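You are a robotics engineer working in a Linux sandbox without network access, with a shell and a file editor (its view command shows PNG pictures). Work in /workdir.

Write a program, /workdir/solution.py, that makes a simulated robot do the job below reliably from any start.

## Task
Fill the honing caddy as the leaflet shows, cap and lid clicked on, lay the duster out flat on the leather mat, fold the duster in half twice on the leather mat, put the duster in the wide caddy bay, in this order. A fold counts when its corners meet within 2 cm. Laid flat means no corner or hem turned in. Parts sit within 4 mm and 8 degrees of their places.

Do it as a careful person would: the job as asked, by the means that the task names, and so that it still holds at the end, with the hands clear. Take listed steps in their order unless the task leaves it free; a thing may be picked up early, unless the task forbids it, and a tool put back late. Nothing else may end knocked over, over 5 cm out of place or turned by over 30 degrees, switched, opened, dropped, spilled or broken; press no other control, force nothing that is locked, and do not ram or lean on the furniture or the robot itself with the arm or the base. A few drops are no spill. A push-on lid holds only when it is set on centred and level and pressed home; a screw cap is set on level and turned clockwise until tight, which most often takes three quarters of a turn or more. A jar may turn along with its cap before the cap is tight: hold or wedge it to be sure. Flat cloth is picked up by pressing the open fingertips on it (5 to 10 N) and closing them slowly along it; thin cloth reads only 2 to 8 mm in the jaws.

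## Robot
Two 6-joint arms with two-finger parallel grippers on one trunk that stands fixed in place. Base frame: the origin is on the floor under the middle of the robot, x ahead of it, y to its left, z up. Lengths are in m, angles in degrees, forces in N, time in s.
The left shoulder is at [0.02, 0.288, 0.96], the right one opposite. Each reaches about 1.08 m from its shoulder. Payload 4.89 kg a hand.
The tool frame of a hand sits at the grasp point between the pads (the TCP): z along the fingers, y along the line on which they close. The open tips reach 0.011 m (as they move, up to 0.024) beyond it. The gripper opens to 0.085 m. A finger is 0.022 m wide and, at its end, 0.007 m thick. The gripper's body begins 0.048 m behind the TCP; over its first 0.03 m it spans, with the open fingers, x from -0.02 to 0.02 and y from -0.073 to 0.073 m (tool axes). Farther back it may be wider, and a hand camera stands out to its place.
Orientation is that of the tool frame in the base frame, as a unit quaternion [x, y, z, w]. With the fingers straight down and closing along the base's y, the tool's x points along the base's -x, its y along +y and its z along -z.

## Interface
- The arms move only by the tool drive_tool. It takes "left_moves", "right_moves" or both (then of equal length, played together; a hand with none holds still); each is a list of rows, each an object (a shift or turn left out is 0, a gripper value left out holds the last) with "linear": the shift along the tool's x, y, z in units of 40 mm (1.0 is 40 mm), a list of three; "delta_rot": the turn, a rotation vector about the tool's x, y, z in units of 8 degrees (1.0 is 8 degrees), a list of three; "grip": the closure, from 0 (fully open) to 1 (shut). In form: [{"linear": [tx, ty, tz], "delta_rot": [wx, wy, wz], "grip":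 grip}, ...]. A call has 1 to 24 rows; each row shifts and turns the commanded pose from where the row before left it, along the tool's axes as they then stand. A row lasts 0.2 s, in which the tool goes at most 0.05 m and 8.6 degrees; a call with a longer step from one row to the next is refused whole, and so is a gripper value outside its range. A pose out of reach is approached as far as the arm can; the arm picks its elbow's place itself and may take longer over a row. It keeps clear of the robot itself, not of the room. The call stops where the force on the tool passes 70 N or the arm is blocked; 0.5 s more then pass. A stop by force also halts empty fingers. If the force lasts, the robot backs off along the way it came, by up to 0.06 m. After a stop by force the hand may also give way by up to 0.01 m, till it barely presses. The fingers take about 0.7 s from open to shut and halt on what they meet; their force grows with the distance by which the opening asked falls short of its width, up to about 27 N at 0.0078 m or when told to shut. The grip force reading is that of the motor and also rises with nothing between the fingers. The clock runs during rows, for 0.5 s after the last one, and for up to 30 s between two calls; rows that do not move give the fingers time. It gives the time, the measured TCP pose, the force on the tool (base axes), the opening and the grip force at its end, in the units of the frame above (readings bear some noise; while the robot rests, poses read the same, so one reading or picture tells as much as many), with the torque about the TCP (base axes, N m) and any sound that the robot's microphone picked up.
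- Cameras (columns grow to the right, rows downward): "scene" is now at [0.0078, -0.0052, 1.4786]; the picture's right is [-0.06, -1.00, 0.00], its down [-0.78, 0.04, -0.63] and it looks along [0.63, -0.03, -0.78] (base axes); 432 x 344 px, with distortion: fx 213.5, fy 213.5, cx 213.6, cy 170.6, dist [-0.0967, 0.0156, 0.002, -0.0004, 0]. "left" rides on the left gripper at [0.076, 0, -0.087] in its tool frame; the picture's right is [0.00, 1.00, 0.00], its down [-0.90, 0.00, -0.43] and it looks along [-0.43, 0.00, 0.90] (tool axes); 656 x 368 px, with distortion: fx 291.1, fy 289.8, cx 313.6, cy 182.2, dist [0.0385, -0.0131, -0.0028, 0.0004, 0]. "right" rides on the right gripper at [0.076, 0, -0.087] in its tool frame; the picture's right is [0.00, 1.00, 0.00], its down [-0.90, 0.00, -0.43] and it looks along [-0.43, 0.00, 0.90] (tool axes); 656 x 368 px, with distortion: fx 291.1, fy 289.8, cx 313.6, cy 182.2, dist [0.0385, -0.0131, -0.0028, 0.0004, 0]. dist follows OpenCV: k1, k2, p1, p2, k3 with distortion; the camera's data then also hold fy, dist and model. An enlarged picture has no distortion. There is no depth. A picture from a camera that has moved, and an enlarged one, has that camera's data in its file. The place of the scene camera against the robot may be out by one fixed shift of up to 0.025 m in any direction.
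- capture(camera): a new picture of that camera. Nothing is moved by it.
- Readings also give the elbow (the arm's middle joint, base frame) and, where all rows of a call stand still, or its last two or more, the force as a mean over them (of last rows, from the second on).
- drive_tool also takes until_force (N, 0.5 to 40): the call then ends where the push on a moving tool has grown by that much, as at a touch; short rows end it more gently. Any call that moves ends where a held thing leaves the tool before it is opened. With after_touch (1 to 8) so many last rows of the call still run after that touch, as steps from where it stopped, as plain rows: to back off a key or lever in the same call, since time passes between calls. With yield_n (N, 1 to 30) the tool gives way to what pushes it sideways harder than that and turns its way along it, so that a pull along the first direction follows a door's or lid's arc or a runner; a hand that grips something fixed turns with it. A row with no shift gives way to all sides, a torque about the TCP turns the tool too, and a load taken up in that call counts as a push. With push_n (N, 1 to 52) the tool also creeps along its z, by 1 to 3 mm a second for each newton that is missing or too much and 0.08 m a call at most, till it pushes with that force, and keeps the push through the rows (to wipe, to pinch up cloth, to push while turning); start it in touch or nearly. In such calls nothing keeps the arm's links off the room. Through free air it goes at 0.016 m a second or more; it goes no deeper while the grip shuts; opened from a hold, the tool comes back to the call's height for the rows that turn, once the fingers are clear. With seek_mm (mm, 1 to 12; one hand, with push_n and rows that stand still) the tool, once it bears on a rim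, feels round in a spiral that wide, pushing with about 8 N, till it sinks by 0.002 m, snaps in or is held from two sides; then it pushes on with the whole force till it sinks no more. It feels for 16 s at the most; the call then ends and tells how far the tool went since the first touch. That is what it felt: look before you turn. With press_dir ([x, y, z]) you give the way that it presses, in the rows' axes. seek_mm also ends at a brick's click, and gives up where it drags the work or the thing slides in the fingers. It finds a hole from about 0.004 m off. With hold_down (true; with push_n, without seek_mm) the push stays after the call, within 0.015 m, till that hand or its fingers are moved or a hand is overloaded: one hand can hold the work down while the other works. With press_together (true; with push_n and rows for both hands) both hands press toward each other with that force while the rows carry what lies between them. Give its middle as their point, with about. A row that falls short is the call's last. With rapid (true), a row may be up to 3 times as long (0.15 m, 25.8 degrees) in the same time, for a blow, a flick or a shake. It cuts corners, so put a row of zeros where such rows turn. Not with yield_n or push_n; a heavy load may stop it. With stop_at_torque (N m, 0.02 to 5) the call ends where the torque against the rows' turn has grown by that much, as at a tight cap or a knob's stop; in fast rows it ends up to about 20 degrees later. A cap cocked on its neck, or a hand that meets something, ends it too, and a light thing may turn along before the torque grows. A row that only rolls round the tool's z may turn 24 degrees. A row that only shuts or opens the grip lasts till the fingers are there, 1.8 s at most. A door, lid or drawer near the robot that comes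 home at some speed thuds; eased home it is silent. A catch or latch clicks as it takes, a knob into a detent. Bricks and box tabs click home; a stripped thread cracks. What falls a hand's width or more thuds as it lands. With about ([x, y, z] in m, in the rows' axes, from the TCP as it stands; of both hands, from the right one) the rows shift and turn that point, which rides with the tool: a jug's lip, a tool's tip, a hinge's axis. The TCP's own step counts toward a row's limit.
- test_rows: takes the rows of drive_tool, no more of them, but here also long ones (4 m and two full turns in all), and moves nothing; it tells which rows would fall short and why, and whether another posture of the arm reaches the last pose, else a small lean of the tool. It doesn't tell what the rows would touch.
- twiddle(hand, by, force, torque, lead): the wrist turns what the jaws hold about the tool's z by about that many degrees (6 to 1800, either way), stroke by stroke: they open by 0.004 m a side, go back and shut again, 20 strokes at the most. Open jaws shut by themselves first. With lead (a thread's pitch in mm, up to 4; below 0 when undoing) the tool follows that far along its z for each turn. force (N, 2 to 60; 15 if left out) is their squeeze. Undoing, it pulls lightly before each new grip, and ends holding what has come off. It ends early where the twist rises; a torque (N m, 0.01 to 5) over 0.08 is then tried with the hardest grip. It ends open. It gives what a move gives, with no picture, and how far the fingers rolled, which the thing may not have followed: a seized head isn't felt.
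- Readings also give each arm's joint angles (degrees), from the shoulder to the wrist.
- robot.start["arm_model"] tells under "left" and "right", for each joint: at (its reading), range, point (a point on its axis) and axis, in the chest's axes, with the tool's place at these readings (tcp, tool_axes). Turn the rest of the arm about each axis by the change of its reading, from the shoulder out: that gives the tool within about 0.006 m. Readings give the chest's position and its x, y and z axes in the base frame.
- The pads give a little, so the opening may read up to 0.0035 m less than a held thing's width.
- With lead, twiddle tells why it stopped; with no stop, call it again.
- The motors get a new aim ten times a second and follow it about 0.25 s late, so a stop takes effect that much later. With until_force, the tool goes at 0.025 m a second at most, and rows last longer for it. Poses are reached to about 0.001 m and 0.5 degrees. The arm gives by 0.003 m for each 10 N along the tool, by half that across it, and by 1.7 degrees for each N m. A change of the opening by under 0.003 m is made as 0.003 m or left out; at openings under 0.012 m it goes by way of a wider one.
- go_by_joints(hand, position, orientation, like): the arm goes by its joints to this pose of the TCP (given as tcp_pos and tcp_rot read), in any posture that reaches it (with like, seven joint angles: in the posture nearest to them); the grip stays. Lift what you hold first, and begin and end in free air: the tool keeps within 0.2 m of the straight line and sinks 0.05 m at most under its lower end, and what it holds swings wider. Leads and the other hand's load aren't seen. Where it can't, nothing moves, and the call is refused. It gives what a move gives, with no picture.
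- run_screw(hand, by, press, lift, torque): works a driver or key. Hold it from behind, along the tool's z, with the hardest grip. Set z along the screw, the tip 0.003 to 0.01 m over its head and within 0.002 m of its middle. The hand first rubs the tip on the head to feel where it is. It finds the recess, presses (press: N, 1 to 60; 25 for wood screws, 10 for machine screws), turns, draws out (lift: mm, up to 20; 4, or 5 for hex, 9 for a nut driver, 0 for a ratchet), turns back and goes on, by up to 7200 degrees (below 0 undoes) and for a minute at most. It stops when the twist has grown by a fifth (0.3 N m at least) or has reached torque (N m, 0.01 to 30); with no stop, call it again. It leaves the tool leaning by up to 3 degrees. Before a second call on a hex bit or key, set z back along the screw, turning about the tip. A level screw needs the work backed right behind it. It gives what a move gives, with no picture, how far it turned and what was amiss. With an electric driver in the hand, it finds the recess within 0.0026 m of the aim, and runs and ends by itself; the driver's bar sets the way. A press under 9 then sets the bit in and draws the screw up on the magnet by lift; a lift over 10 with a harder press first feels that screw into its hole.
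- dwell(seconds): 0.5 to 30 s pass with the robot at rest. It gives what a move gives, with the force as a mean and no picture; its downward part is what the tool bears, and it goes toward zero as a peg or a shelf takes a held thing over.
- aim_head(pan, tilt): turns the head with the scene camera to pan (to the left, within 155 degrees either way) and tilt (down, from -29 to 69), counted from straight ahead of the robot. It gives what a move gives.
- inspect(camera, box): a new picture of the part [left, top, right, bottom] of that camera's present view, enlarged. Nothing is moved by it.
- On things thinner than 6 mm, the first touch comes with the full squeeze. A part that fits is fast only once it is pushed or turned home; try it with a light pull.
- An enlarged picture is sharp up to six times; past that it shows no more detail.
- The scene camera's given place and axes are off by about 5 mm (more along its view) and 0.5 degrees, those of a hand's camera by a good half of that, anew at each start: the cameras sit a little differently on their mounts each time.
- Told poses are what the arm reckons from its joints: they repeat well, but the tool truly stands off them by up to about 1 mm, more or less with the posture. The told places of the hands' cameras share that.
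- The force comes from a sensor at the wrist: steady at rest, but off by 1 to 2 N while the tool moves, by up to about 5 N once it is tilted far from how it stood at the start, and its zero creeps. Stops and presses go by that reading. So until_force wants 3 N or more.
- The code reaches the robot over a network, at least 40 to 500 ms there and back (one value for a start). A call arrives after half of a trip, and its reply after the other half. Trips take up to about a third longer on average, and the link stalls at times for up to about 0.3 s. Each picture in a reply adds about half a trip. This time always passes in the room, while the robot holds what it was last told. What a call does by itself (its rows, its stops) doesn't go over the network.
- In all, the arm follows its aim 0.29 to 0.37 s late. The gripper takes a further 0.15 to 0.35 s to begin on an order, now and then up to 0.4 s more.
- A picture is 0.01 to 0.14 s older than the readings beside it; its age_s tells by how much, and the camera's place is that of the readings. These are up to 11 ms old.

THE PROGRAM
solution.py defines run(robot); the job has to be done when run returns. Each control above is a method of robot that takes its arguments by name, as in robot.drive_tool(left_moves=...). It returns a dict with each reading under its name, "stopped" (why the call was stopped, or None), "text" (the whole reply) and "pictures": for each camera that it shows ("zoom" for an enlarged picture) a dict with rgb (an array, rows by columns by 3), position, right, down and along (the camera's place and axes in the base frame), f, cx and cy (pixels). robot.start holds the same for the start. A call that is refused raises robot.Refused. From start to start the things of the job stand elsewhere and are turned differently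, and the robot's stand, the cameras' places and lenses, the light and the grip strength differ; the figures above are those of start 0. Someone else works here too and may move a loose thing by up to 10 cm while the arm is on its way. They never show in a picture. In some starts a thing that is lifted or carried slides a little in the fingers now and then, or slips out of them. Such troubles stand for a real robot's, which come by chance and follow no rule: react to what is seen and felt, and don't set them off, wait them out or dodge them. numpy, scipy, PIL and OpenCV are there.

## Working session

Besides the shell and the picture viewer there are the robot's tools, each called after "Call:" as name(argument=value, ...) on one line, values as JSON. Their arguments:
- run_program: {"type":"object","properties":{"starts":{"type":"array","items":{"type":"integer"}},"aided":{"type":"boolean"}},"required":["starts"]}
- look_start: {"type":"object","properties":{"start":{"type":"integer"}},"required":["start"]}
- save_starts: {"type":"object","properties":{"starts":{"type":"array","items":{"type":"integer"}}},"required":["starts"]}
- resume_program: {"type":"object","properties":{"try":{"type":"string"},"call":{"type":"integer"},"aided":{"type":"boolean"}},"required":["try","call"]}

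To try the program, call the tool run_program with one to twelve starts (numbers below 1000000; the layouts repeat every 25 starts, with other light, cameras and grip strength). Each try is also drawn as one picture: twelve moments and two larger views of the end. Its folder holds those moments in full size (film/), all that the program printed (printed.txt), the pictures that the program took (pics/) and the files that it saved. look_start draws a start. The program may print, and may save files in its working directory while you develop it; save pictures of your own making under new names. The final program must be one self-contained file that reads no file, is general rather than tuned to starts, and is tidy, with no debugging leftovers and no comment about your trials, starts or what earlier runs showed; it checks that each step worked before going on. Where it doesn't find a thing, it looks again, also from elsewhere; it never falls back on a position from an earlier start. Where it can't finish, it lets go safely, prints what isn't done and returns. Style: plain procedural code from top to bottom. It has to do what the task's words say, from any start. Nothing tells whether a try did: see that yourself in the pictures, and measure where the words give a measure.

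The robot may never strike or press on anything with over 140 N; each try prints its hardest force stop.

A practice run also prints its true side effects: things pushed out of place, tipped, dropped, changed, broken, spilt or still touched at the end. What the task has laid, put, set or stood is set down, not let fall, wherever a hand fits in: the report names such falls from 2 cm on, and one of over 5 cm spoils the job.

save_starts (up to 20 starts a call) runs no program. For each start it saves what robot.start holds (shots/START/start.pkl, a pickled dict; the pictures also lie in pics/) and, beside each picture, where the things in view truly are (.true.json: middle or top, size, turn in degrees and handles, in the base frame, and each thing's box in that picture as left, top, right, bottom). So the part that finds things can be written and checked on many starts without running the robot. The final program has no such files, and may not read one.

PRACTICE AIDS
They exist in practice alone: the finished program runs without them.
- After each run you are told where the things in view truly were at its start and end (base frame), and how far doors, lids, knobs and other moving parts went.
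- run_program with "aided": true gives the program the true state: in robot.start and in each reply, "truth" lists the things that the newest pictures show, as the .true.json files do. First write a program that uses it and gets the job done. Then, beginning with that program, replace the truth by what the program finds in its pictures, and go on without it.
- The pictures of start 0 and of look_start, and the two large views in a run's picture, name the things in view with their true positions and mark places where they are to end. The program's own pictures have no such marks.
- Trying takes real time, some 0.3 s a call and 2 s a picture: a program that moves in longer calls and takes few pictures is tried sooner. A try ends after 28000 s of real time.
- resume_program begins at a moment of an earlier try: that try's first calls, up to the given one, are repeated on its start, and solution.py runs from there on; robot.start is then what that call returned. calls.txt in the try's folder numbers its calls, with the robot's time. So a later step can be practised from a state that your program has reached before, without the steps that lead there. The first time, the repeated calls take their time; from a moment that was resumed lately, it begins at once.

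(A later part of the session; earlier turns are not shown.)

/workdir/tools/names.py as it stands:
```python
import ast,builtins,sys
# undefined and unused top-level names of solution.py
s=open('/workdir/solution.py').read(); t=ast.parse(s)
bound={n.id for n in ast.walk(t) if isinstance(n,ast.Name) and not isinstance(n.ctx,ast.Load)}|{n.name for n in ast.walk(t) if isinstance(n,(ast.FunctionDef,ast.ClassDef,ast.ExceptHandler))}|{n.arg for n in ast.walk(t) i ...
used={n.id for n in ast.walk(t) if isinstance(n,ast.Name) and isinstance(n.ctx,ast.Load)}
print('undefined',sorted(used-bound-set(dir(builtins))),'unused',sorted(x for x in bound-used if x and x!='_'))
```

```bash
cd /workdir && cat src/k_cloth.py
```

```text
# ---------------------------------------------------------------- handling the duster

ALONG, BACK = np.eye(3)[:2]
HANDS = {"right": 1, "left": -1}
PINCH_OPENING, PINCH_INSET, CREASE_OPENING, ROLL_OPENING, ROLL_DEPTH = 0.072, 0.013, 0.042, 0.046, 0.016
THINNEST = 0.0014
TIME_ALLOWED = 4500
STILL = {"linear": [0, 0, 0]}
FOLD_STOPS = [(0.02, 0.13, 0.1), (0.13, 0.128, 0.4), (0.11, 0.11, 0.4), (0.055, 0.09, 0.6), (-0.052, 0.012, 1.2)]
TOW_HEIGHTS = [(0, 0.022), (0.04, 0.045), (0.11, 0.066), (0.2, 0.066), (0.25, 0.045)]
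HANG_HEIGHTS = [(0, 0.022), (0.04, 0.045), (0.08, 0.08), (0.13, 0.11), (0.17, 0.115)]
DRAW_ROOM = (0.25, 0.165, 0.18, 0.205)


def on_top(point, height=0.0):
    """The point at this height above the mat or the bare bench, whichever is there."""
    return flat(point, height + MAT_THICK * (np.abs(point[:2]).max() < MAT_HALF))


def is_level(start, end, spare):
    """Whether a strip of this half width lies all on the mat or all on the bare bench."""
    strip = np.vstack([np.linspace(start, end, 6) + side * spare * leftward(unit(end - start)) for side in (-1, 1)])
    return np.ptp([on_top(point)[2] for point in strip]) == 0 and within(np.eye(4), BENCH_TOP, strip).all()


def hand_at(job, place, camera_side, pointing=0.0):
    """The tool pose with the shut fingertips at this place, and the fingers pointing down and so much aside."""
    return job["bench"] @ pose(place, tool_axes(pointing - UP, camera_side)) @ pose(-tip_reach(0) * UP)


def hand_on(job, place, camera_side, lean=0.0):
    """The tool pose with the fingertips bearing on this place, and the wrist leaning to the camera's side."""
    T = hand_at(job, on_top(place), camera_side, -lean * camera_side)
    return T @ pose([-0.011 * np.sign(lean), 0, 0])


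def hand_under(job, place, way, lean, opening, roll=0.0):
    """The tool pose with the tip of the lower finger at this place, and the fingers leaning to point this way."""
    axes = tool_axes(lean * way - UP, -leftward(way)) @ turn(UP, roll)
    return job["bench"] @ pose(place, axes) @ pose([0, -opening / 2, -tip_reach(opening)])


def to_shoulder(job, hand, place):
    return unit(flat(apply(inverse(job["bench"]), ARM_BASE * [1, HANDS[hand], 1]) - place))


def fingertips(job, T):
    return apply(inverse(job["bench"]) @ T, tip_reach(0) * UP)


def abreast(job, stops, spacing, across=-BACK, aside=0.0):
    """Paths of both hands side by side, through stops: how far ahead of the mat's middle, how high, how leaning."""
    splay, ahead = np.clip(6 * (0.2 - spacing), 0, 0.6), leftward(across)
    splays = {"left": splay * across[0] / 2, "right": splay * (1 - across[0] / 2)}
    return {hand: [hand_at(job, flat(far * ahead + (side * spacing / 2 - aside) * across, height + 0.01 * splays[hand]),
                           side * across, lean * ahead - side * splays[hand] * np.hypot(1, lean) * across) for far, height, lean in stops]
            for hand, side in HANDS.items()}


def is_clear(job, paths, opening):
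    """Whether the arms can go through these poses together, clear of the room and of each other."""
    solids, last = obstacles(job, ["mat", "duster"]), {}
    legs = len(next(iter(paths.values()))) - 1
    for at in np.linspace(0, legs, 4 * legs + 1):
        balls = []
        for hand, path in paths.items():
            joints = solve_arm(hand, blend(path[int(at)], path[min(int(at) + 1, legs)], at % 1), 5)
            if joints is None or np.abs(joints - last.get(hand, joints)).max() > 90:
                return False
            last[hand] = joints
            balls.append(arm_balls(hand, joints, opening if at == 0 else 0.0))
        if distance_to(solids, np.vstack(balls) * [1, 1, 1, 1.1] + [0, 0, 0.006, 0]) < 0.003:
            return False
        if len(balls) == 2 and distance_between(*balls) < 0:
            return False
    return True


def wrench(job, hand):
    return np.array([force(job, hand), job["now"][hand + "_ft_torque"]]) @ tcp(job, hand)[:3, :3]


def touch_down(job, poses, opening):
    """Sets the fingertips on the cloth; gives what each wrist read just before, or None if it couldn't get there."""
    poses = {hand: poses[hand] @ pose((tip_reach(0) - tip_reach(opening)) * UP) for hand in HANDS if hand in poses}
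    if not get_to(job, {hand: shifted(T, 0.07 * UP) for hand, T in poses.items()}, opening):
        return None
    drive(job, {hand: [shifted(T, 0.015 * UP)] for hand, T in poses.items()}, step=0.02, rest=2)
    free = {hand: wrench(job, hand) for hand in poses}
    for hand, T in poses.items():
        drive(job, {hand: [shifted(T, -0.003 * UP)]}, step=0.004, until_force=5)
    return free


def has_cloth(job, hands, thickest=0.012):
    """Whether the shut jaws of each hand hold cloth; if not, they all let go."""
    held = [gap(job, hand) for hand in hands]
    if min(held) < THINNEST or max(held) > thickest:
        unpinch(job, hands, max(held) + 0.03)
        return False
    return True


def pinch(job, poses, opening=PINCH_OPENING):
    """Presses both open fingertips evenly on the cloth and gathers it; tells whether each hand holds some."""
    free = touch_down(job, poses, opening)
    if free is None:
        return False
    uneven = dict.fromkeys(poses, 0.0)
    for _ in range(5):
        rows = {hand + "_moves": [{"delta_rot": [-0.12 * share, 0, 0]}, STILL, STILL, STILL] for hand, share in uneven.items()}
        note(job, job["robot"].drive_tool(**rows, push_n=8))
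        for hand in poses:
            push, torque = wrench(job, hand) - free[hand]
            uneven[hand] = float(np.clip((torque[0] + tip_reach(opening) * push[1]) / min(push[2], -4) / (opening / 2 + 0.004), -1, 1))
        if max(map(abs, uneven.values())) < 0.3:
            break
    for _ in range(4):
        count = int(max(gap(job, hand) for hand in poses) / 0.008) + 2
        rows = {hand + "_moves": [{"grip": closure(width * (width > 0.013))} for width in np.linspace(gap(job, hand), 0, count)[1:]]
                + [STILL] * 2 for hand in poses}
        if not note(job, job["robot"].drive_tool(**rows, push_n=8))["stopped"]:
            break
    rise(job, poses, 0.008, step=0.004, rest=1)
    return has_cloth(job, poses)


def roll_up(job, hand, place, inward):
    """Draws the top ply lightly back from a folded edge and rolls all plies up into the jaws; tells whether they hold it."""
    if not touch_down(job, {hand: hand_on(job, place - 0.005 * inward, leftward(inward))}, ROLL_OPENING):
        return False
    step = {"linear": (0.1 * job["bench"][:3, :3] @ inward @ tcp(job, hand)[:3, :3]).tolist()}
    note(job, job["robot"].drive_tool(**{hand + "_moves": [step] * 6}))
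    rows = [dict(step, grip=closure(ROLL_OPENING - 0.008 * k)) for k in range(1, 5)]
    note(job, job["robot"].drive_tool(**{hand + "_moves": [STILL] + rows + [STILL]}, push_n=6))
    rise(job, [hand], 0.005)
    grip(job, hand, 0)
    return has_cloth(job, [hand])


def unpinch(job, hands, opening=0.03):
    """Opens leaning fingers upward and upright ones to both sides, and draws them off the cloth."""
    poses = {hand: tcp(job, hand) for hand in hands}
    poses = {hand: T @ pose([0, opening / 2 * np.clip(3 * T[2, 1], -1, 1), 0]) for hand, T in poses.items()}
    drive(job, {hand: [T] for hand, T in poses.items()}, step=opening / 4, openings=dict.fromkeys(hands, opening), rest=2)
    away = {hand: -0.09 * T[2, 1] * flat(T[:3, 1]) for hand, T in poses.items()}
    drive(job, {hand: [shifted(T, away[hand] + 0.015 * UP), shifted(T, away[hand] + 0.06 * UP)] for hand, T in poses.items()}, step=0.015)


def trail(job, paths, step=0.02):
    """Trails the held cloth along these paths; if the hands are stopped on the way, they set it down there."""
    stopped = drive(job, paths, step=step, rest=1)
    if stopped:
        rise(job, paths, 0.02 - min(fingertips(job, tcp(job, hand))[2] for hand in paths), step=0.005, until_force=6)
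        unpinch(job, paths)
    return not stopped


def smooth_out(job, way):
    """Undoes both pinches: the front fingertips press on the cloth's last strip and draw it this way as they open."""
    widths, rows = np.minimum(np.arange(0.014, 0.122, 0.005), 0.084), {}
    for first in (STILL, {"grip": closure(widths[0])}):
        note(job, job["robot"].drive_tool(left_moves=[first], right_moves=[first]))
        for hand in HANDS:
            rise(job, [hand], -0.016, step=0.003, until_force=4)
    for hand in HANDS:
        axes = job["bench"][:3, :3].T @ tcp(job, hand)[:3, :3]
        front = np.column_stack([0 * widths, np.sign(way @ axes[:, 1]) * widths / 2, tip_reach(widths)])
        rows[hand + "_moves"] = [STILL] * 2 + [{"linear": ((0.005 * way @ axes - shift) / 0.04).tolist(), "grip": closure(width)}
                                               for shift, width in zip(np.diff(front, axis=0), widths[1:])] + [STILL]
    note(job, job["robot"].drive_tool(**rows, push_n=6))
    rise(job, HANDS, 0.06, step=0.015)


def corner_holds(job, hand, corner, side):
    """Ways to pinch the cloth near a corner, best on this one of its two hems."""
    tip, inward, hem = corner["tip"], corner["inward"], corner["hems"][side]
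    holds = [(cost + 1.5 * (corner["runs"][side] < 0.06), tip + 0.06 * hem + (1 - 2 * side) * inset * leftward(hem), hem, inset, 0.15)
             for cost, inset in ((0, PINCH_INSET), (0.4, 0.028), (1.0, 0.043))] + [(1, tip + 0.043 * inward, inward, 0.03, 0.19)]
    if corner["angle"] < 62:
        holds = [(1, tip + 0.022 * inward, leftward(inward), 0.015, 0.22), (3, tip + 0.043 * inward, inward, 0.03, 0.19)]
    holds = [{"cost": cost + 2 * abs(lean), "pose": hand_on(job, place, way * leftward(line), lean), "inset": inset, "drop": drop}
             for cost, place, line, inset, drop in holds if is_level(place - 0.043 * line, place + 0.043 * line, 0.012)
             for way in (1, -1) for lean in (0, 0.25, -0.25, 0.5, -0.5)]
    return [hold for hold in holds if is_clear(job, {hand: [hold["pose"]]}, PINCH_OPENING)]


def plan_lay(job, cloth, mistrust):
    """How both hands take the duster up by two neighbouring corners, and which way they trail it, the same face up."""
    corners, options = cloth_corners(cloth), []
    holds = {(k, hand, side): corner_holds(job, hand, corner, side) for k, corner in enumerate(corners) for hand in HANDS for side in (0, 1)}
    doubts = [corner["doubt"] + mistrust(corner["tip"]) for corner in corners]
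    for (i, first), (k, second) in itertools.permutations(enumerate(corners), 2):
        span, side = second["tip"] - first["tip"], np.roll(cloth["rim"], -first["at"], 0)[:second["at"] - first["at"]]
        doubt = (doubts[i] + doubts[k] + 230 * max(0, norm(span) - SIDE - 0.005) + 12 * abs(len(side) / 1000 - SIDE)
                 + 50 * np.max((side - first["tip"]) @ leftward(unit(span))))
        for hands in itertools.permutations(HANDS):
            for A, B in itertools.product(holds[i, hands[0], 0], holds[k, hands[1], 1]):
                twist = 2 + (A["pose"][:3, 0] - B["pose"][:3, 0]) @ job["bench"][:3, :3] @ unit(span)
                options.append((1.5 * doubt + A["cost"] + B["cost"] + 1.5 * twist, dict(zip(hands, (A, B))), -HANDS[hands[0]]))
    for _, pair, toward in sorted(options, key=lambda option: option[0])[:1500]:
        spacing = norm(fingertips(job, pair["left"]["pose"]) - fingertips(job, pair["right"]["pose"])) - 0.01
        drop = max(hold["drop"] for hold in pair.values())
        tops = abreast(job, [(0, drop + 0.04, 0.9)], spacing)
        paths = {hand: [hold["pose"], shifted(hold["pose"], 0.03 * UP), shifted(blend(hold["pose"], tops[hand][0], 0.3), 0.06 * UP), tops[hand][0]]
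                 for hand, hold in pair.items()}
        if spacing > 0.075 and is_clear(job, paths, PINCH_OPENING):
            return {"paths": paths, "toward": toward, "drop": drop, "aside": (pair["right"]["inset"] - pair["left"]["inset"]) / 2}
    return None


def lay(job, plan):
    """Takes the duster up, stretches it, trails it out on the mat and turns its last strip outward."""
    toward, drop = plan["toward"], plan["drop"]
    if not pinch(job, {hand: path[0] for hand, path in plan["paths"].items()}):
        return False
    job["cloth near"] = MAT_CORNERS
    top = (0, drop + 0.04, 0.9)
    if not trail(job, {hand: path[2:] for hand, path in plan["paths"].items()}, 0.03):
        return False
    drive(job, abreast(job, [top], SIDE - 0.01), step=0.0025, until_force=3)
    spacing = norm(fingertips(job, tcp(job, "right")) - fingertips(job, tcp(job, "left"))) - 0.005
    stops = [top] + [(-0.135 * toward, drop + height, 0.75 - 0.25 * toward) for height in (0.02, -0.01)]
    stops += [(far * toward + (drop - 0.15) * (toward - 1) / 2, height, lean * (0.44 * toward + 0.06))
              for far, height, lean in ((-0.005, 0.045, 0.6), (0.038, 0.038, 1), (0.022, 0.013, 1), (0.025, 0.013, -0.24))]
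    if not trail(job, abreast(job, stops, spacing, aside=plan["aside"] - 0.015), 0.025):
        return False
    smooth_out(job, toward * ALONG)
    return True


def draws(job, hems):
    """Ways to draw the duster by a straight hem, so that what is slack or tucked under behind it comes out.

    Each is its gain, the hem's number, two points of the hem and where they are to go."""
    for k, hem in enumerate(hems):
        way, along, repeats = heading(90 * k - 90), heading(90 * k), job["pulls"].count(k)
        lack = max(hems[k - 2]["fault"], *(SIDE - hems[k - flank]["length"] for flank in (1, 3)))
        here, aside = hem["ends"].mean(0) @ way, hem["ends"].mean(0) @ along
        wish = SIDE / 2 if lack < 0.009 else 0.14 if here + 2 * lack < 0.145 else min(here + 2 * lack + 0.025, DRAW_ROOM[k])
        shares = np.array([[-1], [1]]) * (0.3 if repeats == 1 and lack < 0.015 else 0.5)
        for far in (wish, min(wish, 0.157)):
            gain = min(lack - 0.005, (far - here) / 2) + 0.3 * (SIDE / 2 - here) - max(0, hem["fault"] - 0.007) - 0.002 * max(0, hem["skew"] - 2)
            if gain > 0.003 and far > np.max(hem["ends"] @ way) and hem["fault"] < 0.014 and hem["length"] > 0.19 and repeats < 3:
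                middle = far * way + (aside - np.clip(aside, (here - far) / 10, (far - here) / 10)) * along
                yield (gain / (1 + repeats), k, hem["ends"].mean(0) + shares * np.diff(hem["ends"], axis=0),
                       middle + shares * min(SIDE + 0.002, norm(hem["ends"][1] - hem["ends"][0]) + 0.015) * along)


def stretches(hems):
    """Ways to pull two corners apart that lie too near to each other, in the same form as the draws."""
    for i, k in itertools.combinations(range(4), 2):
        ends = np.array([hems[i]["ends"][0], hems[k]["ends"][0]])
        lack = (np.sqrt(2) * SIDE if k - i == 2 else SIDE - 0.003) - norm(ends[1] - ends[0])
        yield lack, STRETCH, ends, ends + np.outer((-1, 1), (lack / 2 + 0.004) * unit(ends[1] - ends[0]))


def plan_pull(job, cloth):
    """The most useful stretch or draw that the arms can make: its number, and the paths of both hands."""
    hems, middle = hems_of(cloth), cloth["rim"].mean(0)
    is_open = on_mat(cloth) and max(hem["fault"] for hem in hems) < 0.0135 and misfit(cloth, SIDE) < 0.022
    options = stretches(hems) if is_open and job["pulls"][-2:] != [STRETCH] * 2 else draws(job, hems)
    for (_, number, ends, goals), lean, swing in itertools.product(sorted(options, key=lambda option: -option[0]), (0.15, 0.45, 0.8, 1.2), (0, -30)):
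        paths = {}
        for hand, k in zip(HANDS, np.argsort(ends @ (BACK - ALONG / 2))):
            heel, camera_side = 0.008 * unit(flat(goals[k] - ends[k])), turn(UP, swing) @ to_shoulder(job, hand, ends[k])
            places = np.linspace(ends[k], goals[k], int(norm(goals[k] - ends[k]) / 0.008) + 3) + 0.019 * unit(middle - ends[k])
            paths[hand] = [shifted(hand_on(job, place - heel, camera_side, lean), job["bench"][:3, :3] @ heel) for place in places]
        if is_clear(job, {hand: [path[0], path[-1]] for hand, path in paths.items()}, 0.0):
            return number, paths
    return None


def pull(job, paths):
    """Presses the shut fingertips on the cloth and draws it along."""
    if touch_down(job, {hand: path[0] for hand, path in paths.items()}, 0.0):
        sunk = {hand: (tcp(job, hand)[2, 3] - path[0][2, 3] - 0.0005) * UP for hand, path in paths.items()}
        drive(job, {hand: [shifted(T, sunk[hand]) for T in path[1:]] for hand, path in paths.items()}, step=0.012, push_n=6, rest=1)
        rise(job, paths, 0.06, step=0.02)


def shake_out(job, cloth):
    """Lifts the duster with one hand, as near to its loose end as that gets, so that it falls open, and trails it onto the mat."""
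    depth, chance = ndimage.distance_transform_edt(cloth["area"]), job["chance"]
    places = cloth["origin"] + flat(np.argwhere(depth > min(30, 0.6 * depth.max()))[:, ::-1]) / 1000
    places = places[np.argsort(places @ -heading(chance.normal(35, 5 + 8 * len(job["lays"]))))]
    away = -to_shoulder(job, "right", places.mean(0))
    for share, height in itertools.product(np.linspace(0, 0.99, 60) ** 4, (0, BAY[2], SHAPES["caddy"]["height"])):
        place, camera_side = places[int(share * len(places))], heading(chance.uniform(0, 360))
        path = [shifted(hand_on(job, place, camera_side, -0.3 * round(0.7 * camera_side @ away)), height * UP)]
        path += [hand_at(job, stop, camera_side, 0.6 * away) for stop in (flat(place, 0.34), (0.13, 0, 0.34), (0.13, 0, 0.28), (-0.14, 0, 0.025))]
        if is_clear(job, {"right": path}, CREASE_OPENING):
            if pinch(job, {"right": path[0]}, CREASE_OPENING) and trail(job, {"right": path[1:]}, 0.03):
                unpinch(job, ["right"])
                job["cloth near"] = MAT_CORNERS
            return


def flatten(job, cloth):
    """One step toward a flat duster: a pull if it lies nearly open, or else a new lay; a tight heap is shaken out first."""
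    plan = len(job["pulls"]) < np.interp(share_shown(cloth), (0.7, 0.9, 0.97), (0, 3, 9)) and plan_pull(job, cloth)
    if plan:
        job["pulls"].append(plan[0])
        pull(job, plan[1])
        job["cloth near"] = np.vstack([cloth["rim"], *(fingertips(job, path[-1]) for path in plan[1].values())])
        return
    lays = job["lays"]
    toward = lays[-1] if lays and lays[-1] != SHAKEN else 0
    front = np.max(toward * cloth["rim"][:, 0])
    if lays[-2:] != [0, 0] and (share_shown(cloth) > 0.29 or lays[-1:] == [SHAKEN]):
        plan = plan_lay(job, cloth, lambda tip: (toward * tip[0] > front - 0.07) + job["chance"].uniform(0, min(len(lays) / 5, 1.5)))
    if not plan:
        shake_out(job, cloth)
    job.update({"pulls": [], "lays": lays + [plan["toward"] * lay(job, plan) if plan else SHAKEN]})


def fold_once(job, cloth):
    """Pinches up the middle line at both side hems and lays the two halves down on one another."""
    right, left = (on_edge(cloth, hem["corners"].mean(0), hem["outward"]) for hem in hems_of(cloth)[::2])
    across, spacing = unit(right - left), norm(right - left) - 2 * PINCH_INSET
    poses = {hand: hand_on(job, (left + right + side * spacing * across) / 2, side * across) for hand, side in HANDS.items()}
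    paths = {hand: [shifted(poses[hand], 0.08 * UP)] + path for hand, path in abreast(job, FOLD_STOPS, spacing - 0.002).items()}
    if pinch(job, poses, CREASE_OPENING) and trail(job, paths, 0.015):
        unpinch(job, HANDS)


def carry_over(job, fold, inward, ahead, spacing):
    """Paths on which both hands turn the near end of the halved duster over, about this point on its folded edge."""
    paths = {"left": [], "right": []}
    for angle, slack, right_lean, left_lean in ((25, 0.002, 0.8, 1.6), (45, 0.004, 0.4, 2.2), (70, 0.006, 0.3, 2.5), (90, 0.006, 0.3, 2.5),
                                                (110, 0.006, 0.3, 2.2), (135, 0.005, 0.3, 2), (155, 0.003, 0.3, 1.6), (173, 0, 0.3, 1.2)):
        spoke, short = turn(-inward, angle) @ -ahead, np.interp(angle, (110, 155), (0, 0.009))
        hub = fold + 0.004 * angle / 180 * inward
        paths["left"].append(hand_under(job, hub + (0.101 - slack) * spoke + ROLL_DEPTH * inward, inward, left_lean, 0, 180 - angle))
        place = hub + (0.09 - slack - short) * spoke + spacing * inward - 0.008 * unit(right_lean * ahead - UP)
        paths["right"].append(hand_under(job, place, ahead, right_lean, 0.003))
    return paths


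def fold_again(job, cloth):
    """The left hand lifts the near end by its fold, the right one slides in under it to the hems, and both turn it over."""
    hems = hems_of(cloth)[1]
    inward, ahead = hems["outward"], leftward(hems["outward"])
    corner = on_edge(cloth, hems["corners"][0] - 0.118 * inward + 0.022 * ahead, inward)
    corner = flat(corner - 0.022 * ahead, MAT_THICK)
    spacing = max(0.09, (hems["corners"][0] - corner) @ inward - 0.023)
    frame = pose(corner, np.column_stack([inward, ahead, UP]))

    def left(*place, lean=1.2):
        return hand_under(job, apply(frame, place), inward, lean, 0, 180)

    def right(*place, opening=0.04, roll=0):
        return hand_under(job, apply(frame, place), ahead, 1.2, opening, roll)

    if not (get_to(job, {"right": right(0.06, -0.08, 0.04)}, 0.04) and roll_up(job, "left", corner + 0.02 * ahead, inward)
            and trail(job, {"left": [left(0.018, 0.02, 0.012, lean=0.8), left(0.026, 0.026, 0.045)]}, 0.01)):
        return
    drive(job, {"right": [right(0.038, far, 0.013, roll=35) for far in (-0.02, 0.022)]}, step=0.012, rest=1)
    if not trail(job, {"right": [right(0.07, 0.024, 0.009, roll=10), right(spacing, 0.024, 0.008)],
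                       "left": [left(0.022, 0.024, 0.035), left(ROLL_DEPTH, 0.02, 0.012)]}, 0.008):
        return
    drive(job, {"right": [right(spacing, 0.024, 0.009, opening=0.003)]}, step=0.006, openings={"right": 0}, rest=3)
    paths = carry_over(job, corner + (hems["length"] / 2 - 0.001) * ahead, inward, ahead, spacing)
    if has_cloth(job, HANDS) and trail(job, paths, 0.012):
        T, way = tcp(job, "right"), job["bench"][:3, :3] @ ahead
        drive(job, {"right": [shifted(T, 0.022 * way + 0.002 * UP)]}, step=0.006, openings={"right": 0.045}, rest=1)
        drive(job, {"right": [shifted(T, 0.05 * way + height * UP) for height in (0.004, 0.04)]}, step=0.008, rest=1)
        unpinch(job, ["left"])


def towed(held, inward, end, back):
    """Where the fingertips go, and which way the folded duster trails, when it is towed along the bench and over the bay's wall."""
    bend = held + inward * ((end - held) @ leftward(back)) / (inward @ leftward(back))
    stops, tail = [], held + 0.075 * inward
    for share in np.linspace(0.04, 1, 13):
        place = flat((1 - share) ** 2 * held + 2 * share * (1 - share) * bend + share ** 2 * end)
        way = unit(flat(tail - place))
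        tail = place + 0.075 * way
        stops.append((flat(place, np.interp((place - end) @ back, *zip(*TOW_HEIGHTS))), way))
    return stops


def carried(held, inward, end, back):
    """The same when it is carried over all that stands in the way, and drawn over the bay's wall at last."""
    stops = [(flat(held + 0.02 * inward, height), inward) for height in (0.08, 0.242)]
    return stops + [(flat(end + far * back, height), back) for far, height in [(0.04, 0.242), (0.12, 0.17)] + HANG_HEIGHTS[::-1]]


def plan_stow(job, held, inward):
    """The right hand's path that trails the folded duster into the bay, or None."""
    caddy = inverse(job["bench"]) @ job["things"]["caddy"]
    bay, backs = apply(caddy, BAY), [caddy[:3, :3] @ heading(angle) for angle in range(0, 360, 90)]
    ways = [(towed, backs[2])] * int(backs[2] @ ALONG < -0.9) + [(carried, back) for back in sorted(backs, key=lambda back: -back @ inward)]
    for (way_there, back), lean, aside in itertools.product(ways, (0.6, 0.45, 0.3, 0.8, 0.15, 0), (0.004, 0.013, -0.02)):
        end = bay - 0.04 * back + aside * leftward(back)
        stops = way_there(held, inward, end, back)
        path = [hand_at(job, place, leftward(way), lean * way) for place, way in stops]
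        away = shifted(path[-1], job["bench"][:3, :3] @ flat(-0.045 * lean * back, 0.02))
        if is_clear(job, {"right": path}, 0.0) and is_clear(job, {"right": [away]}, 0.03):
            return path
    return None


def stow(job, cloth):
    """Takes the folded duster by its last fold, near the hems so that its corners keep together, and lays it in the wide bay."""
    find_caddy(job, survey(job, [apply(inverse(job["bench"]), job["things"]["caddy"][:3, 3])[0]]))
    fold = hems_of(cloth)[0]
    inward = -fold["outward"]
    place = on_edge(cloth, fold["corners"][1] + 0.056 * leftward(inward), inward)
    path = plan_stow(job, place + ROLL_DEPTH * inward, inward)
    if path and roll_up(job, "right", place, inward) and trail(job, {"right": path}, 0.015):
        unpinch(job, ["right"])
        job["cloth near"] = apply(inverse(job["bench"]) @ job["things"]["caddy"], box_corners(BAY, BAY_HALF))


# What the duster is to become, step by step: the move that leads there, the check of it, and the height of its outline then.
STAGES = [("laid flat", flatten, is_flat, 0.003), ("folded once", fold_once, is_halved, 0.005),
          ("folded twice", fold_again, is_quartered, 0.008), ("put in the bay", stow, is_stowed, 0.013)]


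def tend_duster(job):
    """Takes the duster through its stages, looking after each move and starting anew after a mishap; gives how many it passed."""
    done = 0
    while job["now"]["time"] < TIME_ALLOWED:
        cloth = see_cloth(job, STAGES[done][3])
        if cloth is None:
            break
        done = next((stage + 1 for stage in (done, max(done - 1, 0)) if STAGES[stage][2](job, cloth)), 0)
        if done == len(STAGES):
            break
        if done:
            job.update({"pulls": [], "lays": []})
        STAGES[done][1](job, cloth)
    return done
```

```bash
cd /workdir && cat src/j_cloth_see.py src/z_run.py
```

```text
# ---------------------------------------------------------------- seeing the duster (places count from the mat's middle)

SIDE, QUARTER = 0.245, 0.12
MAT_HALF, MAT_THICK = 0.153, 0.003
MAT_CORNERS = box_corners(0, (0.14, 0.14, 0))
BAY, BAY_HALF = np.array([-0.074, 0, 0.008]), np.array([0.092, 0.095, 0])
STRETCH, SHAKEN = -1, "shaken"


def flat(points, height=0.0):
    points = np.asarray(points, float)[..., :2]
    return np.concatenate([points, np.full_like(points[..., :1], height)], -1)


def leftward(way):
    return np.cross(UP, flat(way))


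def cloth_map(job, views, middle, level):
    """The duster as seen from straight above, a pixel to the millimetre, or None."""
    origin = flat(middle, level) - [0.28, 0.28, 0]
    grid = apply(job["bench"], origin + flat(np.dstack(np.meshgrid(*[np.arange(560) / 1000] * 2))))
    pixels = [project(view, grid) for view in views]
    clear = np.array([sample(clear_area(view), at) > 0.99 for view, at in zip(views, pixels)])
    yellow = np.array([sample(cloth_patch(view).astype(np.float32), at) > 0.5 for view, at in zip(views, pixels)])
    area = np.all(yellow | ~clear, axis=0) & np.any(yellow & clear, axis=0)
    if area.sum() < 4000:
        return None
    rim = max(cv2.findContours(area.astype(np.uint8), cv2.RETR_EXTERNAL, cv2.CHAIN_APPROX_NONE)[0], key=len)[:, 0]
    whole = ndimage.binary_erosion(clear.any(0), iterations=3)[rim[:, 1], rim[:, 0]].all()
    rim = ndimage.gaussian_filter1d(rim.astype(float), 1.2, axis=0, mode="wrap")
    marks = np.concatenate([[0], np.cumsum(norm(np.diff(rim, axis=0)))])
    rim = np.column_stack([np.interp(np.arange(marks[-1]), marks, column) for column in rim.T])
    shade = np.array([np.log(sample(view["rgb"], at).mean(2) + 4) for view, at in zip(views, pixels)])
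    return {"origin": origin, "area": area, "raised": np.any(yellow & clear, axis=0) & ~area, "shade": shade,
            "rim": origin + flat(rim) / 1000, "whole": whole}


def rest_hands(job, hands):
    for hand in hands:
        if norm(tcp(job, hand)[:3, 3] - REST[hand][:3, 3]) > 0.02:
            travel(job, hand, REST[hand], 0.03, ignore=["duster"])


def get_to(job, goals, opening):
    """Takes free hands to their goals, if need be in the other order and by way of their resting places."""
    for order in ([*goals], [*goals][::-1], [*goals]):
        if all(travel(job, hand, goals[hand], opening, ignore=["duster"]) for hand in order):
            return True
        rest_hands(job, 2 * order)
    return False


def see_cloth(job, level):
    """Looks at the duster from two sides, first where it should lie and then all round; None if it isn't found."""
    bench, around = job["bench"], job["cloth near"]
    rest_hands(job, ["left"])
    for middle, half in (((around.min(0) + around.max(0)) / 2, np.ptp(around, axis=0) / 2 + 0.03),
                         ((0, -0.15, 0), (0.3, 0.26, 0)), ((0.1, -0.05, 0), (0.35, 0.3, 0))):
        points = apply(bench, box_corners(flat(middle, 0.01), flat(half, 0.01)))
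        views = [go_and_look(job, "right", points, 0.27 + half[1], bench[:3, :3] @ (slant, 0.15, -1)) for slant in (-0.2, 0.2)]
        cloth = cloth_map(job, [view for view in views if view], middle, level) if any(views) else None
        if cloth and cloth["whole"]:
            note_heap(job, next(filter(None, views)))
            return cloth
    return None


def near(cloth, point, reach):
    rows, columns = np.ogrid[:560, :560]
    x, y = 1000 * (point - cloth["origin"])[:2]
    return np.hypot(columns - x, rows - y) < 1000 * reach


def creases(cloth):
    """How sharply the brightness changes at each place inside the duster."""
    slopes = [ndimage.gaussian_gradient_magnitude(shade, 1.3) for shade in cloth["shade"]]
    return np.mean(slopes, axis=0) * ndimage.binary_erosion(cloth["area"], iterations=5)


def straight_run(side):
    """How far a stretch of the outline keeps straight, and its way."""
    length = 25
    while length + 5 < len(side) and np.ptp(side[3:length + 5] @ leftward(unit(side[length + 5] - side[3]))) < 0.003 + length / 30000:
        length += 5
    return length / 1000, unit(side[min(length, 90)] - side[4])


def cloth_corners(cloth):
    """The points of the outline that may be true corners, in their order round it, each with its two hems."""
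    rim, found, lines = cloth["rim"], [], creases(cloth)

    def angles(reach):
        before, after = unit(np.roll(rim, reach, 0) - rim), unit(np.roll(rim, -reach, 0) - rim)
        return np.degrees(np.arctan2(np.cross(before, after)[:, 2], (before * after).sum(1))) % 360

    close, wide = angles(6), angles(24)
    blunt = 0.4 * close + 0.6 * wide
    for k in np.flatnonzero((blunt == ndimage.minimum_filter1d(blunt, 51, mode="wrap")) & (blunt < 140)):
        runs, hems = zip(*[straight_run(rim[(k + way * np.arange(245)) % len(rim)]) for way in (-1, 1)])
        inward = unit(rim[k - 24] + rim[(k + 24) % len(rim)] - 2 * rim[k])
        tip = rim[k] - 0.002 * inward
        odds = (lines[near(cloth, tip, 0.04)].sum() / 20 + 1.35 * np.log(10 + cloth["raised"][near(cloth, tip, 0.025)].sum())
                + max(0, wide[k] - 90) / 20 - 12 * norm(tip - rim.mean(0)) - 6)
        found.append({"tip": tip, "inward": inward, "hems": hems, "runs": runs, "angle": wide[k], "at": k, "doubt": np.logaddexp(0, odds)})
    return found


def hems_of(cloth):
    """The four sides of a duster that lies more or less foursquare, anticlockwise from the one at the bench's front."""
    rim = cloth["rim"]
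    angle = wrap(cv2.minAreaRect((1000 * rim[:, :2]).astype(np.float32))[2], 90)
    marks = [np.argmax(rim @ heading(angle + diagonal)) for diagonal in (-135, -45, 45, 135, -135)]
    sides = [rim[first - np.arange((first - last) % len(rim) + 1)] for first, last in zip(marks, marks[1:])]
    trunks = [side[len(side) // 7:len(side) - len(side) // 7] for side in sides]
    skews = [np.clip(wrap(bearing(np.linspace(-1, 1, len(trunk)) @ trunk) - angle - 90 * k), -30, 30) for k, trunk in enumerate(trunks)]
    outwards = np.array([heading(angle + skew + 90 * k - 90) for k, skew in enumerate(skews)])
    fars = np.array([trunk.mean(0) @ way for trunk, way in zip(trunks, outwards)])
    corners = flat([np.linalg.solve(outwards[[k - 1, k], :2], fars[[k - 1, k]]) for k in (0, 1, 2, 3, 0)], rim[0, 2])
    blunt = norm(corners - rim.mean(0)) - norm(rim[marks] - rim.mean(0))
    return [{"ends": side[[0, -1]], "corners": corners[k:k + 2], "outward": outwards[k], "length": norm(corners[k + 1] - corners[k]),
             "skew": abs(skews[k] - np.median(skews)), "fault": max(np.ptp(side @ outwards[k]), *blunt[k:k + 2])} for k, side in enumerate(sides)]


def on_edge(cloth, place, inward):
    """The point of the outline that lies in line with this place, and near it."""
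    rim = cloth["rim"] - place
    return place + np.mean(rim[np.argsort(np.abs(rim @ leftward(inward)) + norm(rim))[:16]] @ inward) * inward


def share_shown(cloth):
    return cloth["area"].sum() / (1000 * SIDE) ** 2


def misfit(cloth, side):
    """How far the duster's outline is from a square with straight sides of this length."""
    return max(max(hem["fault"], abs(hem["length"] - side)) for hem in hems_of(cloth))


def on_mat(cloth):
    return np.abs(cloth["rim"][:, :2]).max() < MAT_HALF


def is_flat(job, cloth):
    """Whether the duster lies on the mat with every hem and corner out, and square enough to be folded."""
    a, b, c, d = (hem["ends"][0] for hem in hems_of(cloth))
    shear = abs(norm(a - c) - norm(b - d))
    return on_mat(cloth) and misfit(cloth, SIDE + 0.003) < 0.0115 and shear < 0.0065 + 0.002 * job["pulls"].count(STRETCH)


def is_halved(job, cloth):
    """Whether it lies on the mat in half; a ply that stood out would make it longer or wider than that."""
    near_end, hems, _, _ = hems_of(cloth)
    width, length = (np.ptp(cloth["rim"] @ way) for way in (hems["outward"], leftward(hems["outward"])))
    return (on_mat(cloth) and hems["fault"] < 0.01 and hems["length"] > 0.236 and length < 0.256 and width < 0.132
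            and near_end["length"] > 0.106 and share_shown(cloth) > 0.45)


def is_quartered(job, cloth):
    return on_mat(cloth) and misfit(cloth, QUARTER) < 0.017


def is_stowed(job, cloth):
    in_bay = within(job["things"]["caddy"], (BAY - BAY_HALF, BAY + BAY_HALF), apply(job["bench"], cloth["rim"]))
    return in_bay.all() and misfit(cloth, QUARTER) < 0.021


# ---------------------------------------------------------------- the job

def new_job(robot):
    return {"robot": robot, "now": robot.start, "things": {}, "seated": [], "heap": [], "paint": {}, "heard": [],
            "pulls": [], "lays": [], "chance": np.random.default_rng(0),
            "mount error": {camera: np.eye(4) for camera in ("left", "right", "scene")}}


def run(robot):
    job = new_job(robot)
    if not get_to_know(job):
        print("Not done: anything, as the caddy and the mat weren't found.")
        return
    done = tend_duster(job) if fill_caddy(job) else 0
    rest_hands(job, 2 * [*HANDS])
    undone = [name + " in its place" for name in SEATS if name not in job["seated"]] + ["duster " + stage[0] for stage in STAGES[done:]]
    print("Not done: " + ", ".join(undone) + "." if undone else "Done.")
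```

```bash
cd /workdir && ls runs | tail -15 && cat runs/060*/log.txt | cut -c1-260 | tail -30; cat dev/clothlib.py; cat dev/full.py; cat dev/hook.py; cat tools/build.sh
```

```text
058_start136
058_start137
059_start151
059_start152
059_start163
059_start164
059_start165
059_start166
059_start167
059_start168
059_start169
059_start170
059_start171
059_start174
060_start132
#4 CLOTH seen [[148,130,4],[133,-113,4],[-102,-107,6],[-84,121,4]] sides [244 234 228 233] 0.96 top 12.0 real 798
#4 SEEN area 0.98 230/6 246/12 242/21 245/13 XY [244 234 228 233 344 319] 3D 344
#4 corner 3 [-98.3 140.    0. ]
#5 . 247.2 {'rapid': True} r7 [645.2 300.6 809.8] F[ 0.5  1.  -0.8] g85.1/0.0 
#6 CLOTH before [[148,130,4],[133,-113,4],[-102,-107,6],[-84,121,4]] sides [244 234 228 233] 0.96 top 12.0 real 802
#7 . 251.3 {'rapid': True} r16 [ 449.2 -599.1 1051.5] F[ 0.4 -0.1  1. ] g30.1/0.0 
#8 . 253.4 {'rapid': True} l7 [686.  244.2 838.4] F[1.1 0.4 0.1] g0.0/19.2 
#9 . 255.1 {} l5 [686.  242.9 784.2] F[ 0.8  0.  -0.2] g0.0/18.9 
#10 . 257.0 {'until_force': 5} l5 [686.2 243.4 770.4] F[0.1 0.3 0.7] g0.0/18.6 !! stopped in row 5 (left hand): touch
#11 . 259.4 {'push_n': 6} l8 [686.6 224.6 769.7] F[0.6 4.9 6.9] g0.0/18.7 
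#12 . 260.9 {} l4 [686.2 223.5 827.3] F[ 0.4 -0.2 -0.6] g0.0/18.6 
#13 . 263.1 {'rapid': True} l7 [ 330.2  358.7 1030.3] F[0.9 0.3 0. ] g30.1/0.1 
#14 . 267.3 {'rapid': True} r17 [652.7 286.2 809.2] F[ 0.3  0.9 -0.5] g85.1/0.0 
#15 CLOTH rubbed in [[148,130,4],[133,-113,4],[-102,-107,6],[-74,120,4]] sides [244 234 229 222] 0.96 top 14.0 real 839
#16 . 271.2 {'rapid': True} r15 [ 449.2 -599.4 1050. ] F[ 0.9 -0.5  0.8] g30.4/0.0 
#17 . 273.6 {'rapid': True} l8 [678.5 196.8 838.4] F[0.5 0.8 0. ] g41.9/0.1 
#18 . 275.4 {} l5 [677.4 197.  781. ] F[0.7 0.1 0. ] g41.9/0.1 
#19 . 277.1 {'until_force': 5} l5 [678.2 196.8 767.4] F[0.6 0.5 1.5] g41.9/0.1 !! stopped in row 5 (left hand): touch
#20 . 278.6 {'push_n': 8} l4 [678.3 196.8 767.2] F[-0.7  0.7  7.3] g41.9/0.8 
#21 . 280.1 {'push_n': 8} l4 [678.7 196.9 767.1] F[-0.2  0.6  8.3] g42.8/1.1 
#22 . 281.6 {'push_n': 8} l4 [678.7 196.9 767.1] F[1.  0.  8.4] g42.8/1.5 
#23 . 288.9 {'push_n': 8} l8 [680.4 197.  768.8] F[3.5 0.3 7.7] g2.0/2.6 
#24 . 290.1 {} l4 [677.6 197.4 772.1] F[0.6 0.2 0.2] g0.7/0.1 !! stopped in row 4 (left hand): the held thing left the tool
#25 CLOTH down [[140,134,4],[132,-114,4],[-106,-101,4],[-89,117,4]] sides [248 238 218 229] 0.93 top 14.0 real 905
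#26 . 292.2 {} l3 [676.7 197.7 772.1] F[ 0.9  0.1 -0.3] g30.8/0.0 
#27 . 293.9 {} l5 [678.5 197.4 831.8] F[ 0.9  0.4 -0.4] g30.8/0.0 
#27 PINCH 0.0 l30.8/0N
#28 . 296.3 {'rapid': True} l8 [ 329.9  359.2 1030.6] F[ 0.5 -0.3 -0.3] g30.8/0.0 
#29 . 300.5 {'rapid': True} r17 [652.5 285.7 808.6] F[-0.3  0.9 -0.4] g85.1/0.0 
#30 CLOTH pinched [[140,134,4],[132,-114,4],[-106,-101,4],[-89,118,4]] sides [248 238 219 230] 0.93 top 14.0 real 917

U, V = np.eye(3)[:2]
def own(job): return apply(inverse(job['bench']), job['robot'].truth['duster']['own_corners'])
def state(job, tag=''):
    if 'duster' not in job['robot'].truth: return log('CLOTH', tag)
    d = job['robot'].truth['duster']; c = own(job)
    log('CLOTH', tag, str(mm(c).round().astype(int).tolist()).replace(' ', ''), 'sides', mm(norm(c - np.roll(c, -1, 0))).round().astype(int), d['lies_open'], 'top', mm(d['top_z'] - .743), 'real', round(time.time() - _t0))
def jaws(job, hand): return look(job, hand, apply(tcp(job, hand), box_corners((0, 0, .03), (.02, .09, .05))))
def resumed(robot):
    job = new_job(robot); job.update(pickle.loads(SNAP)); return job
def after(name, then):
    f = globals()[name]
    def g(*a, **k):
        r = f(*a, **k); then(r, *a); return r
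    globals()[name] = g
def before(name, first):
    f = globals()[name]
    def g(*a, **k):
        first(*a); return f(*a, **k)
    globals()[name] = g
def pairs(job):
    if 'duster' not in job['robot'].truth: return ''
    c = own(job); return 'XY %s 3D %d' % (mm([norm((c[a] - c[b])[:2]) for a, b in ((0, 1), (1, 2), (2, 3), (3, 0), (0, 2), (1, 3))]).round().astype(int), 1000 * spatial.distance.pdist(c).max())
after('see_cloth', lambda r, job, *a: (state(job, 'seen'), log('SEEN', 'area %.2f %s' % (share_shown(r), ' '.join('%d/%d' % (1000 * h['length'], 1000 * h['fault']) for h in hems_of(r))) if r else 'NOT SEEN', pairs(job))))
after('has_cloth', lambda r, job, poses, *a: log('PINCH', 'ok' if r else 0.0, *['%s%.1f/%.0fN' % (h[0], 1000 * gap(job, h), job['now'][h + '_grasp_force']) for h in poses]))
after('plan_lay', lambda r, job, *a: log('PLAN', r and ('%+d' % r['toward'], r['drop'], {h: mm(fingertips(job, p[0])).round().tolist() for h, p in r['paths'].items()})))
after('plan_pull', lambda r, job, *a: log('DRAW', r and ('-v', '+u', '+v', '-u', 'S%d:' % (1000 * norm(r[1]['left'][0][:3, 3] - r[1]['right'][0][:3, 3])))[r[0]] + '%d' % (1000 * norm(r[1]['left'][0][:3, 3] - r[1]['left'][-1][:3, 3]))))
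before('unpinch', lambda job, *a: (jaws(job, 'right'), state(job, 'down')))
for _n in ('lay', 'fold_once', 'fold_again', 'shake_out', 'roll_up'): traced(_n)
def _chk(name, f): return lambda job, cloth: f(job, cloth) and not log('STAGE', name)
STAGES[:] = [(n, globals()[m.__name__], _chk(n, c), h) for n, m, c, h in STAGES]

_fill = fill_caddy
def fill_caddy(job):
    r = _CADDY and _fill(job); log('CADDY', r, 'real', round(time.time() - _t0)); return True
_CAP = 1950; _CADDY = True
_flatten = STAGES[0][1]
def flatten(job, cloth):
    global TIME_ALLOWED
    if time.time() - _t0 > _CAP: TIME_ALLOWED = 0; return log('CAP')
    _flatten(job, cloth)
STAGES[0] = (STAGES[0][0], flatten, *STAGES[0][2:])
_note = note
def note(job, reply):
    _note(job, reply)
    if sys._getframe(1).f_code.co_name == 'roll_up': jaws(job, sys._getframe(1).f_locals['hand']); state(job, 'roll')
    return reply
_trail = trail
def trail(job, paths, step=.02):
    by = sys._getframe(1).f_code.co_name
    if by != 'stow': return _trail(job, paths, step)
    for tag, part in (('held', slice(0, 7)), ('near', slice(7, None))):
        jaws(job, 'right'); look(job, 'scene', box_corners(tcp(job, 'right')[:3, 3] + [-.03, .03, -.03], (.1, .1, 0))); state(job, tag)
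        if not _trail(job, {'right': paths['right'][part]}, step): return False
    return True
after('plan_stow', lambda p, *a: log('VAR lean', p and (len(p), round(float(np.tan(np.arccos(-p[-1][2, 2]))), 2))))


# ---- development hooks
import pickle, time, sys, traceback
np.set_printoptions(suppress=True, precision=1, linewidth=200)
_t0 = time.time(); _depth = [0]; _R = []
def log(*a):
    with open('log.txt', 'a') as f: print('#%d' % (_R[0].n if _R else 0), ' ' * _depth[0] + ' '.join(str(x) for x in a), file=f)
def mm(v): return (np.array(v) * 1000).round(1)
class Spy:
    def __init__(self, robot):
        self.r = robot; self.start = robot.start; self.Refused = robot.Refused; self.truth = {}; self.n = 0; self.see(robot.start); _R[:] = [self]
        if len(self.start.get('pictures') or {}) < 3:
            self.start = dict(robot.dwell(seconds=0.5)); self.start['pictures'] = {c: robot.capture(camera=c)['pictures'][c] for c in ('scene', 'left', 'right')}
    def see(self, reply):
        for t in reply.get('truth') or []: self.truth[t['name']] = t
    def __getattr__(self, name):
        def call(**k):
            self.n += 1
            r = getattr(self.r, name)(**k); self.see(r)
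            extra = [l for l in r['text'].split('\n') if l and not l.startswith(('time', 'left_', 'right_', 'chest', 'head', 'left joints', 'right joints', 'taken')) and 'times; it has' not in l]
            extra = ' | '.join(extra).replace("the force on the tool changed by as much as was asked; the commanded pose now lies on the row's line, as far along as the tool got", 'touch').replace('; the commanded pose is now the measured one', '')[:250]
            if name != 'inspect':
                hs = [h for h in ('left', 'right') if h + '_moves' in k]
                log('.', r.get('time'), {a: b for a, b in k.items() if 'moves' not in a and b}, *['%s%d %s F%s g%.1f/%.1f' % (h[0], len(k[h + '_moves']), mm(r[h + '_tcp_pos']), np.array(r[h + '_contact_force']), 1000 * r[h + '_finger_gap'], r[h + '_grasp_force']) for h in hs], ('!! ' + extra) if extra else '')
            return r
        return call
_look = look
def look(job, camera, points=None, margin=1.1):
    v = _look(job, camera, points, margin)
    r = job['robot']; v['n'] = r.n
    with open('views.pkl', 'ab') as f:
        pickle.dump(dict({k: x for k, x in v.items() if k in ('camera', 'f', 'centre', 'told', 'pose', 'hands', 'n', 'paint')}, truth=dict(r.truth), by=[sys._getframe(k).f_code.co_name for k in (1, 2)],
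                         job={k: (dict(x) if isinstance(x, dict) else x) for k, x in job.items() if k not in ('robot', 'now', 'heard')}, now={k: x for k, x in job['now'].items() if k not in ('pictures', 'truth', 'arm_model')}), f)
    return v
def traced(name, show=None):
    if name not in globals(): return
    f = globals()[name]
    def g(*a, **k):
        if show is None: log('>', name, *[x for x in a if isinstance(x, str)])
        _depth[0] += 1; t = time.process_time()
        try: r = f(*a, **k)
        finally: _depth[0] -= 1
        try: log('<', name, show(r, *a, **k) if show else (r if isinstance(r, (bool, np.bool_, str, type(None))) else 'ok'), '(%.0fs cpu)' % (time.process_time() - t) if time.process_time() - t > 2 else '')
        except Exception as e: log('< show failed', name, repr(e))
        return r
    globals()[name] = g
def _tl(T): j = solve_arm('right', T, 0); return '%d/b%d/r%d' % (np.degrees(np.arccos(-T[2, 2].clip(-1, 1))) + .5, j[2], j[5])
def _d(A, B): return '%s %s' % (mm(B[:3, 3] - A[:3, 3]), A[:3, :3] @ turn_between(A, B))
for _n in ('seat_part', 'take', 'insert', 'press_on', 'set_down', 'swing_caddy', 'fetch_early', 'survey', 'find_bench', 'get_to_know', 'find_caddy', 'put_aside', 'check_seat', 'check_caddy', 'lay_out', 'fold', 'stow', 'spread'): traced(_n)
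traced('plan_step', lambda r, *a: r[0] and '%s cost %.1f %s -> %s' % (r[1], r[0]['cost'], _tl(r[0]['from'] @ r[0]['grasp']), _tl(r[0]['to'] @ r[0]['grasp'])))
_NAMES = {'brush': 'brass wire brush', 'bottle': 'honing oil bottle', 'pot': 'polishing paste pot', 'cap': 'nozzle cap', 'lid': 'paste pot lid', 'caddy': 'honing caddy', 'mat': 'leather mat'}
def _off(job, name, T):
    t = job['robot'].truth.get(_NAMES.get(name, name))
    return 'TRUE off %s tilt %s' % (mm(t['centre'] - apply(T, SHAPES[name]['middle'])), t['tilt']) if t else ''
traced('held_as_seen', lambda r, job, view, name, held: _d(held, r) + _off(job, name, tcp(job, 'right') @ held))
_has = held_as_seen
def held_as_seen(job, view, name, held):
    with open('held.pkl', 'ab') as f: pickle.dump((view['n'], name, held), f)
    return _has(job, view, name, held)
traced('caddy_by_dots', lambda r, job, view, c, *a: '%d dots %s' % (r[1], _d(c @ pose(DOTS.mean(0)), r[0] @ pose(DOTS.mean(0)))))
traced('calibrate', lambda r, *a: '%s z %.1f' % (_d(np.eye(4), r[0]), r[1][2, 3] * 1000))
traced('find_parts', lambda r, job, *a: 'missing %s' % [n for n in SEATS if n not in job['things']])
_fit = fit
def fit(job, views, name, T, *a, **k):
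    r = _fit(job, views, name, T, *a, **k); by = sys._getframe(1).f_code.co_name
    if by not in ('search', 'find_parts'): log('fit', by, name, _d(T, r[0]), 'match %.2f seen %.2f' % r[1:])
    return r
_travel = travel
def travel(*a, **k):
    r = _travel(*a, **k)
    if not r: log('!! travel failed', a[1], mm(a[2][:3, 3]))
    return r
_run = run
def run(robot):
    robot = Spy(robot)
    try: (globals().get('experiment') or _run)(robot)
    except Exception: print(traceback.format_exc()[-700:]); log(traceback.format_exc())
    print('calls', robot.n, 'real', round(time.time() - _t0), 'cpu', round(time.process_time()))
#!/bin/bash
# build.sh [dev files...] ; no args = clean
cd /workdir; cat src/*.py "$@" > solution.py; python -c "
import ast;exec(compile(open('solution.py').read(),'s','exec'),{})"; python tools/names.py
```

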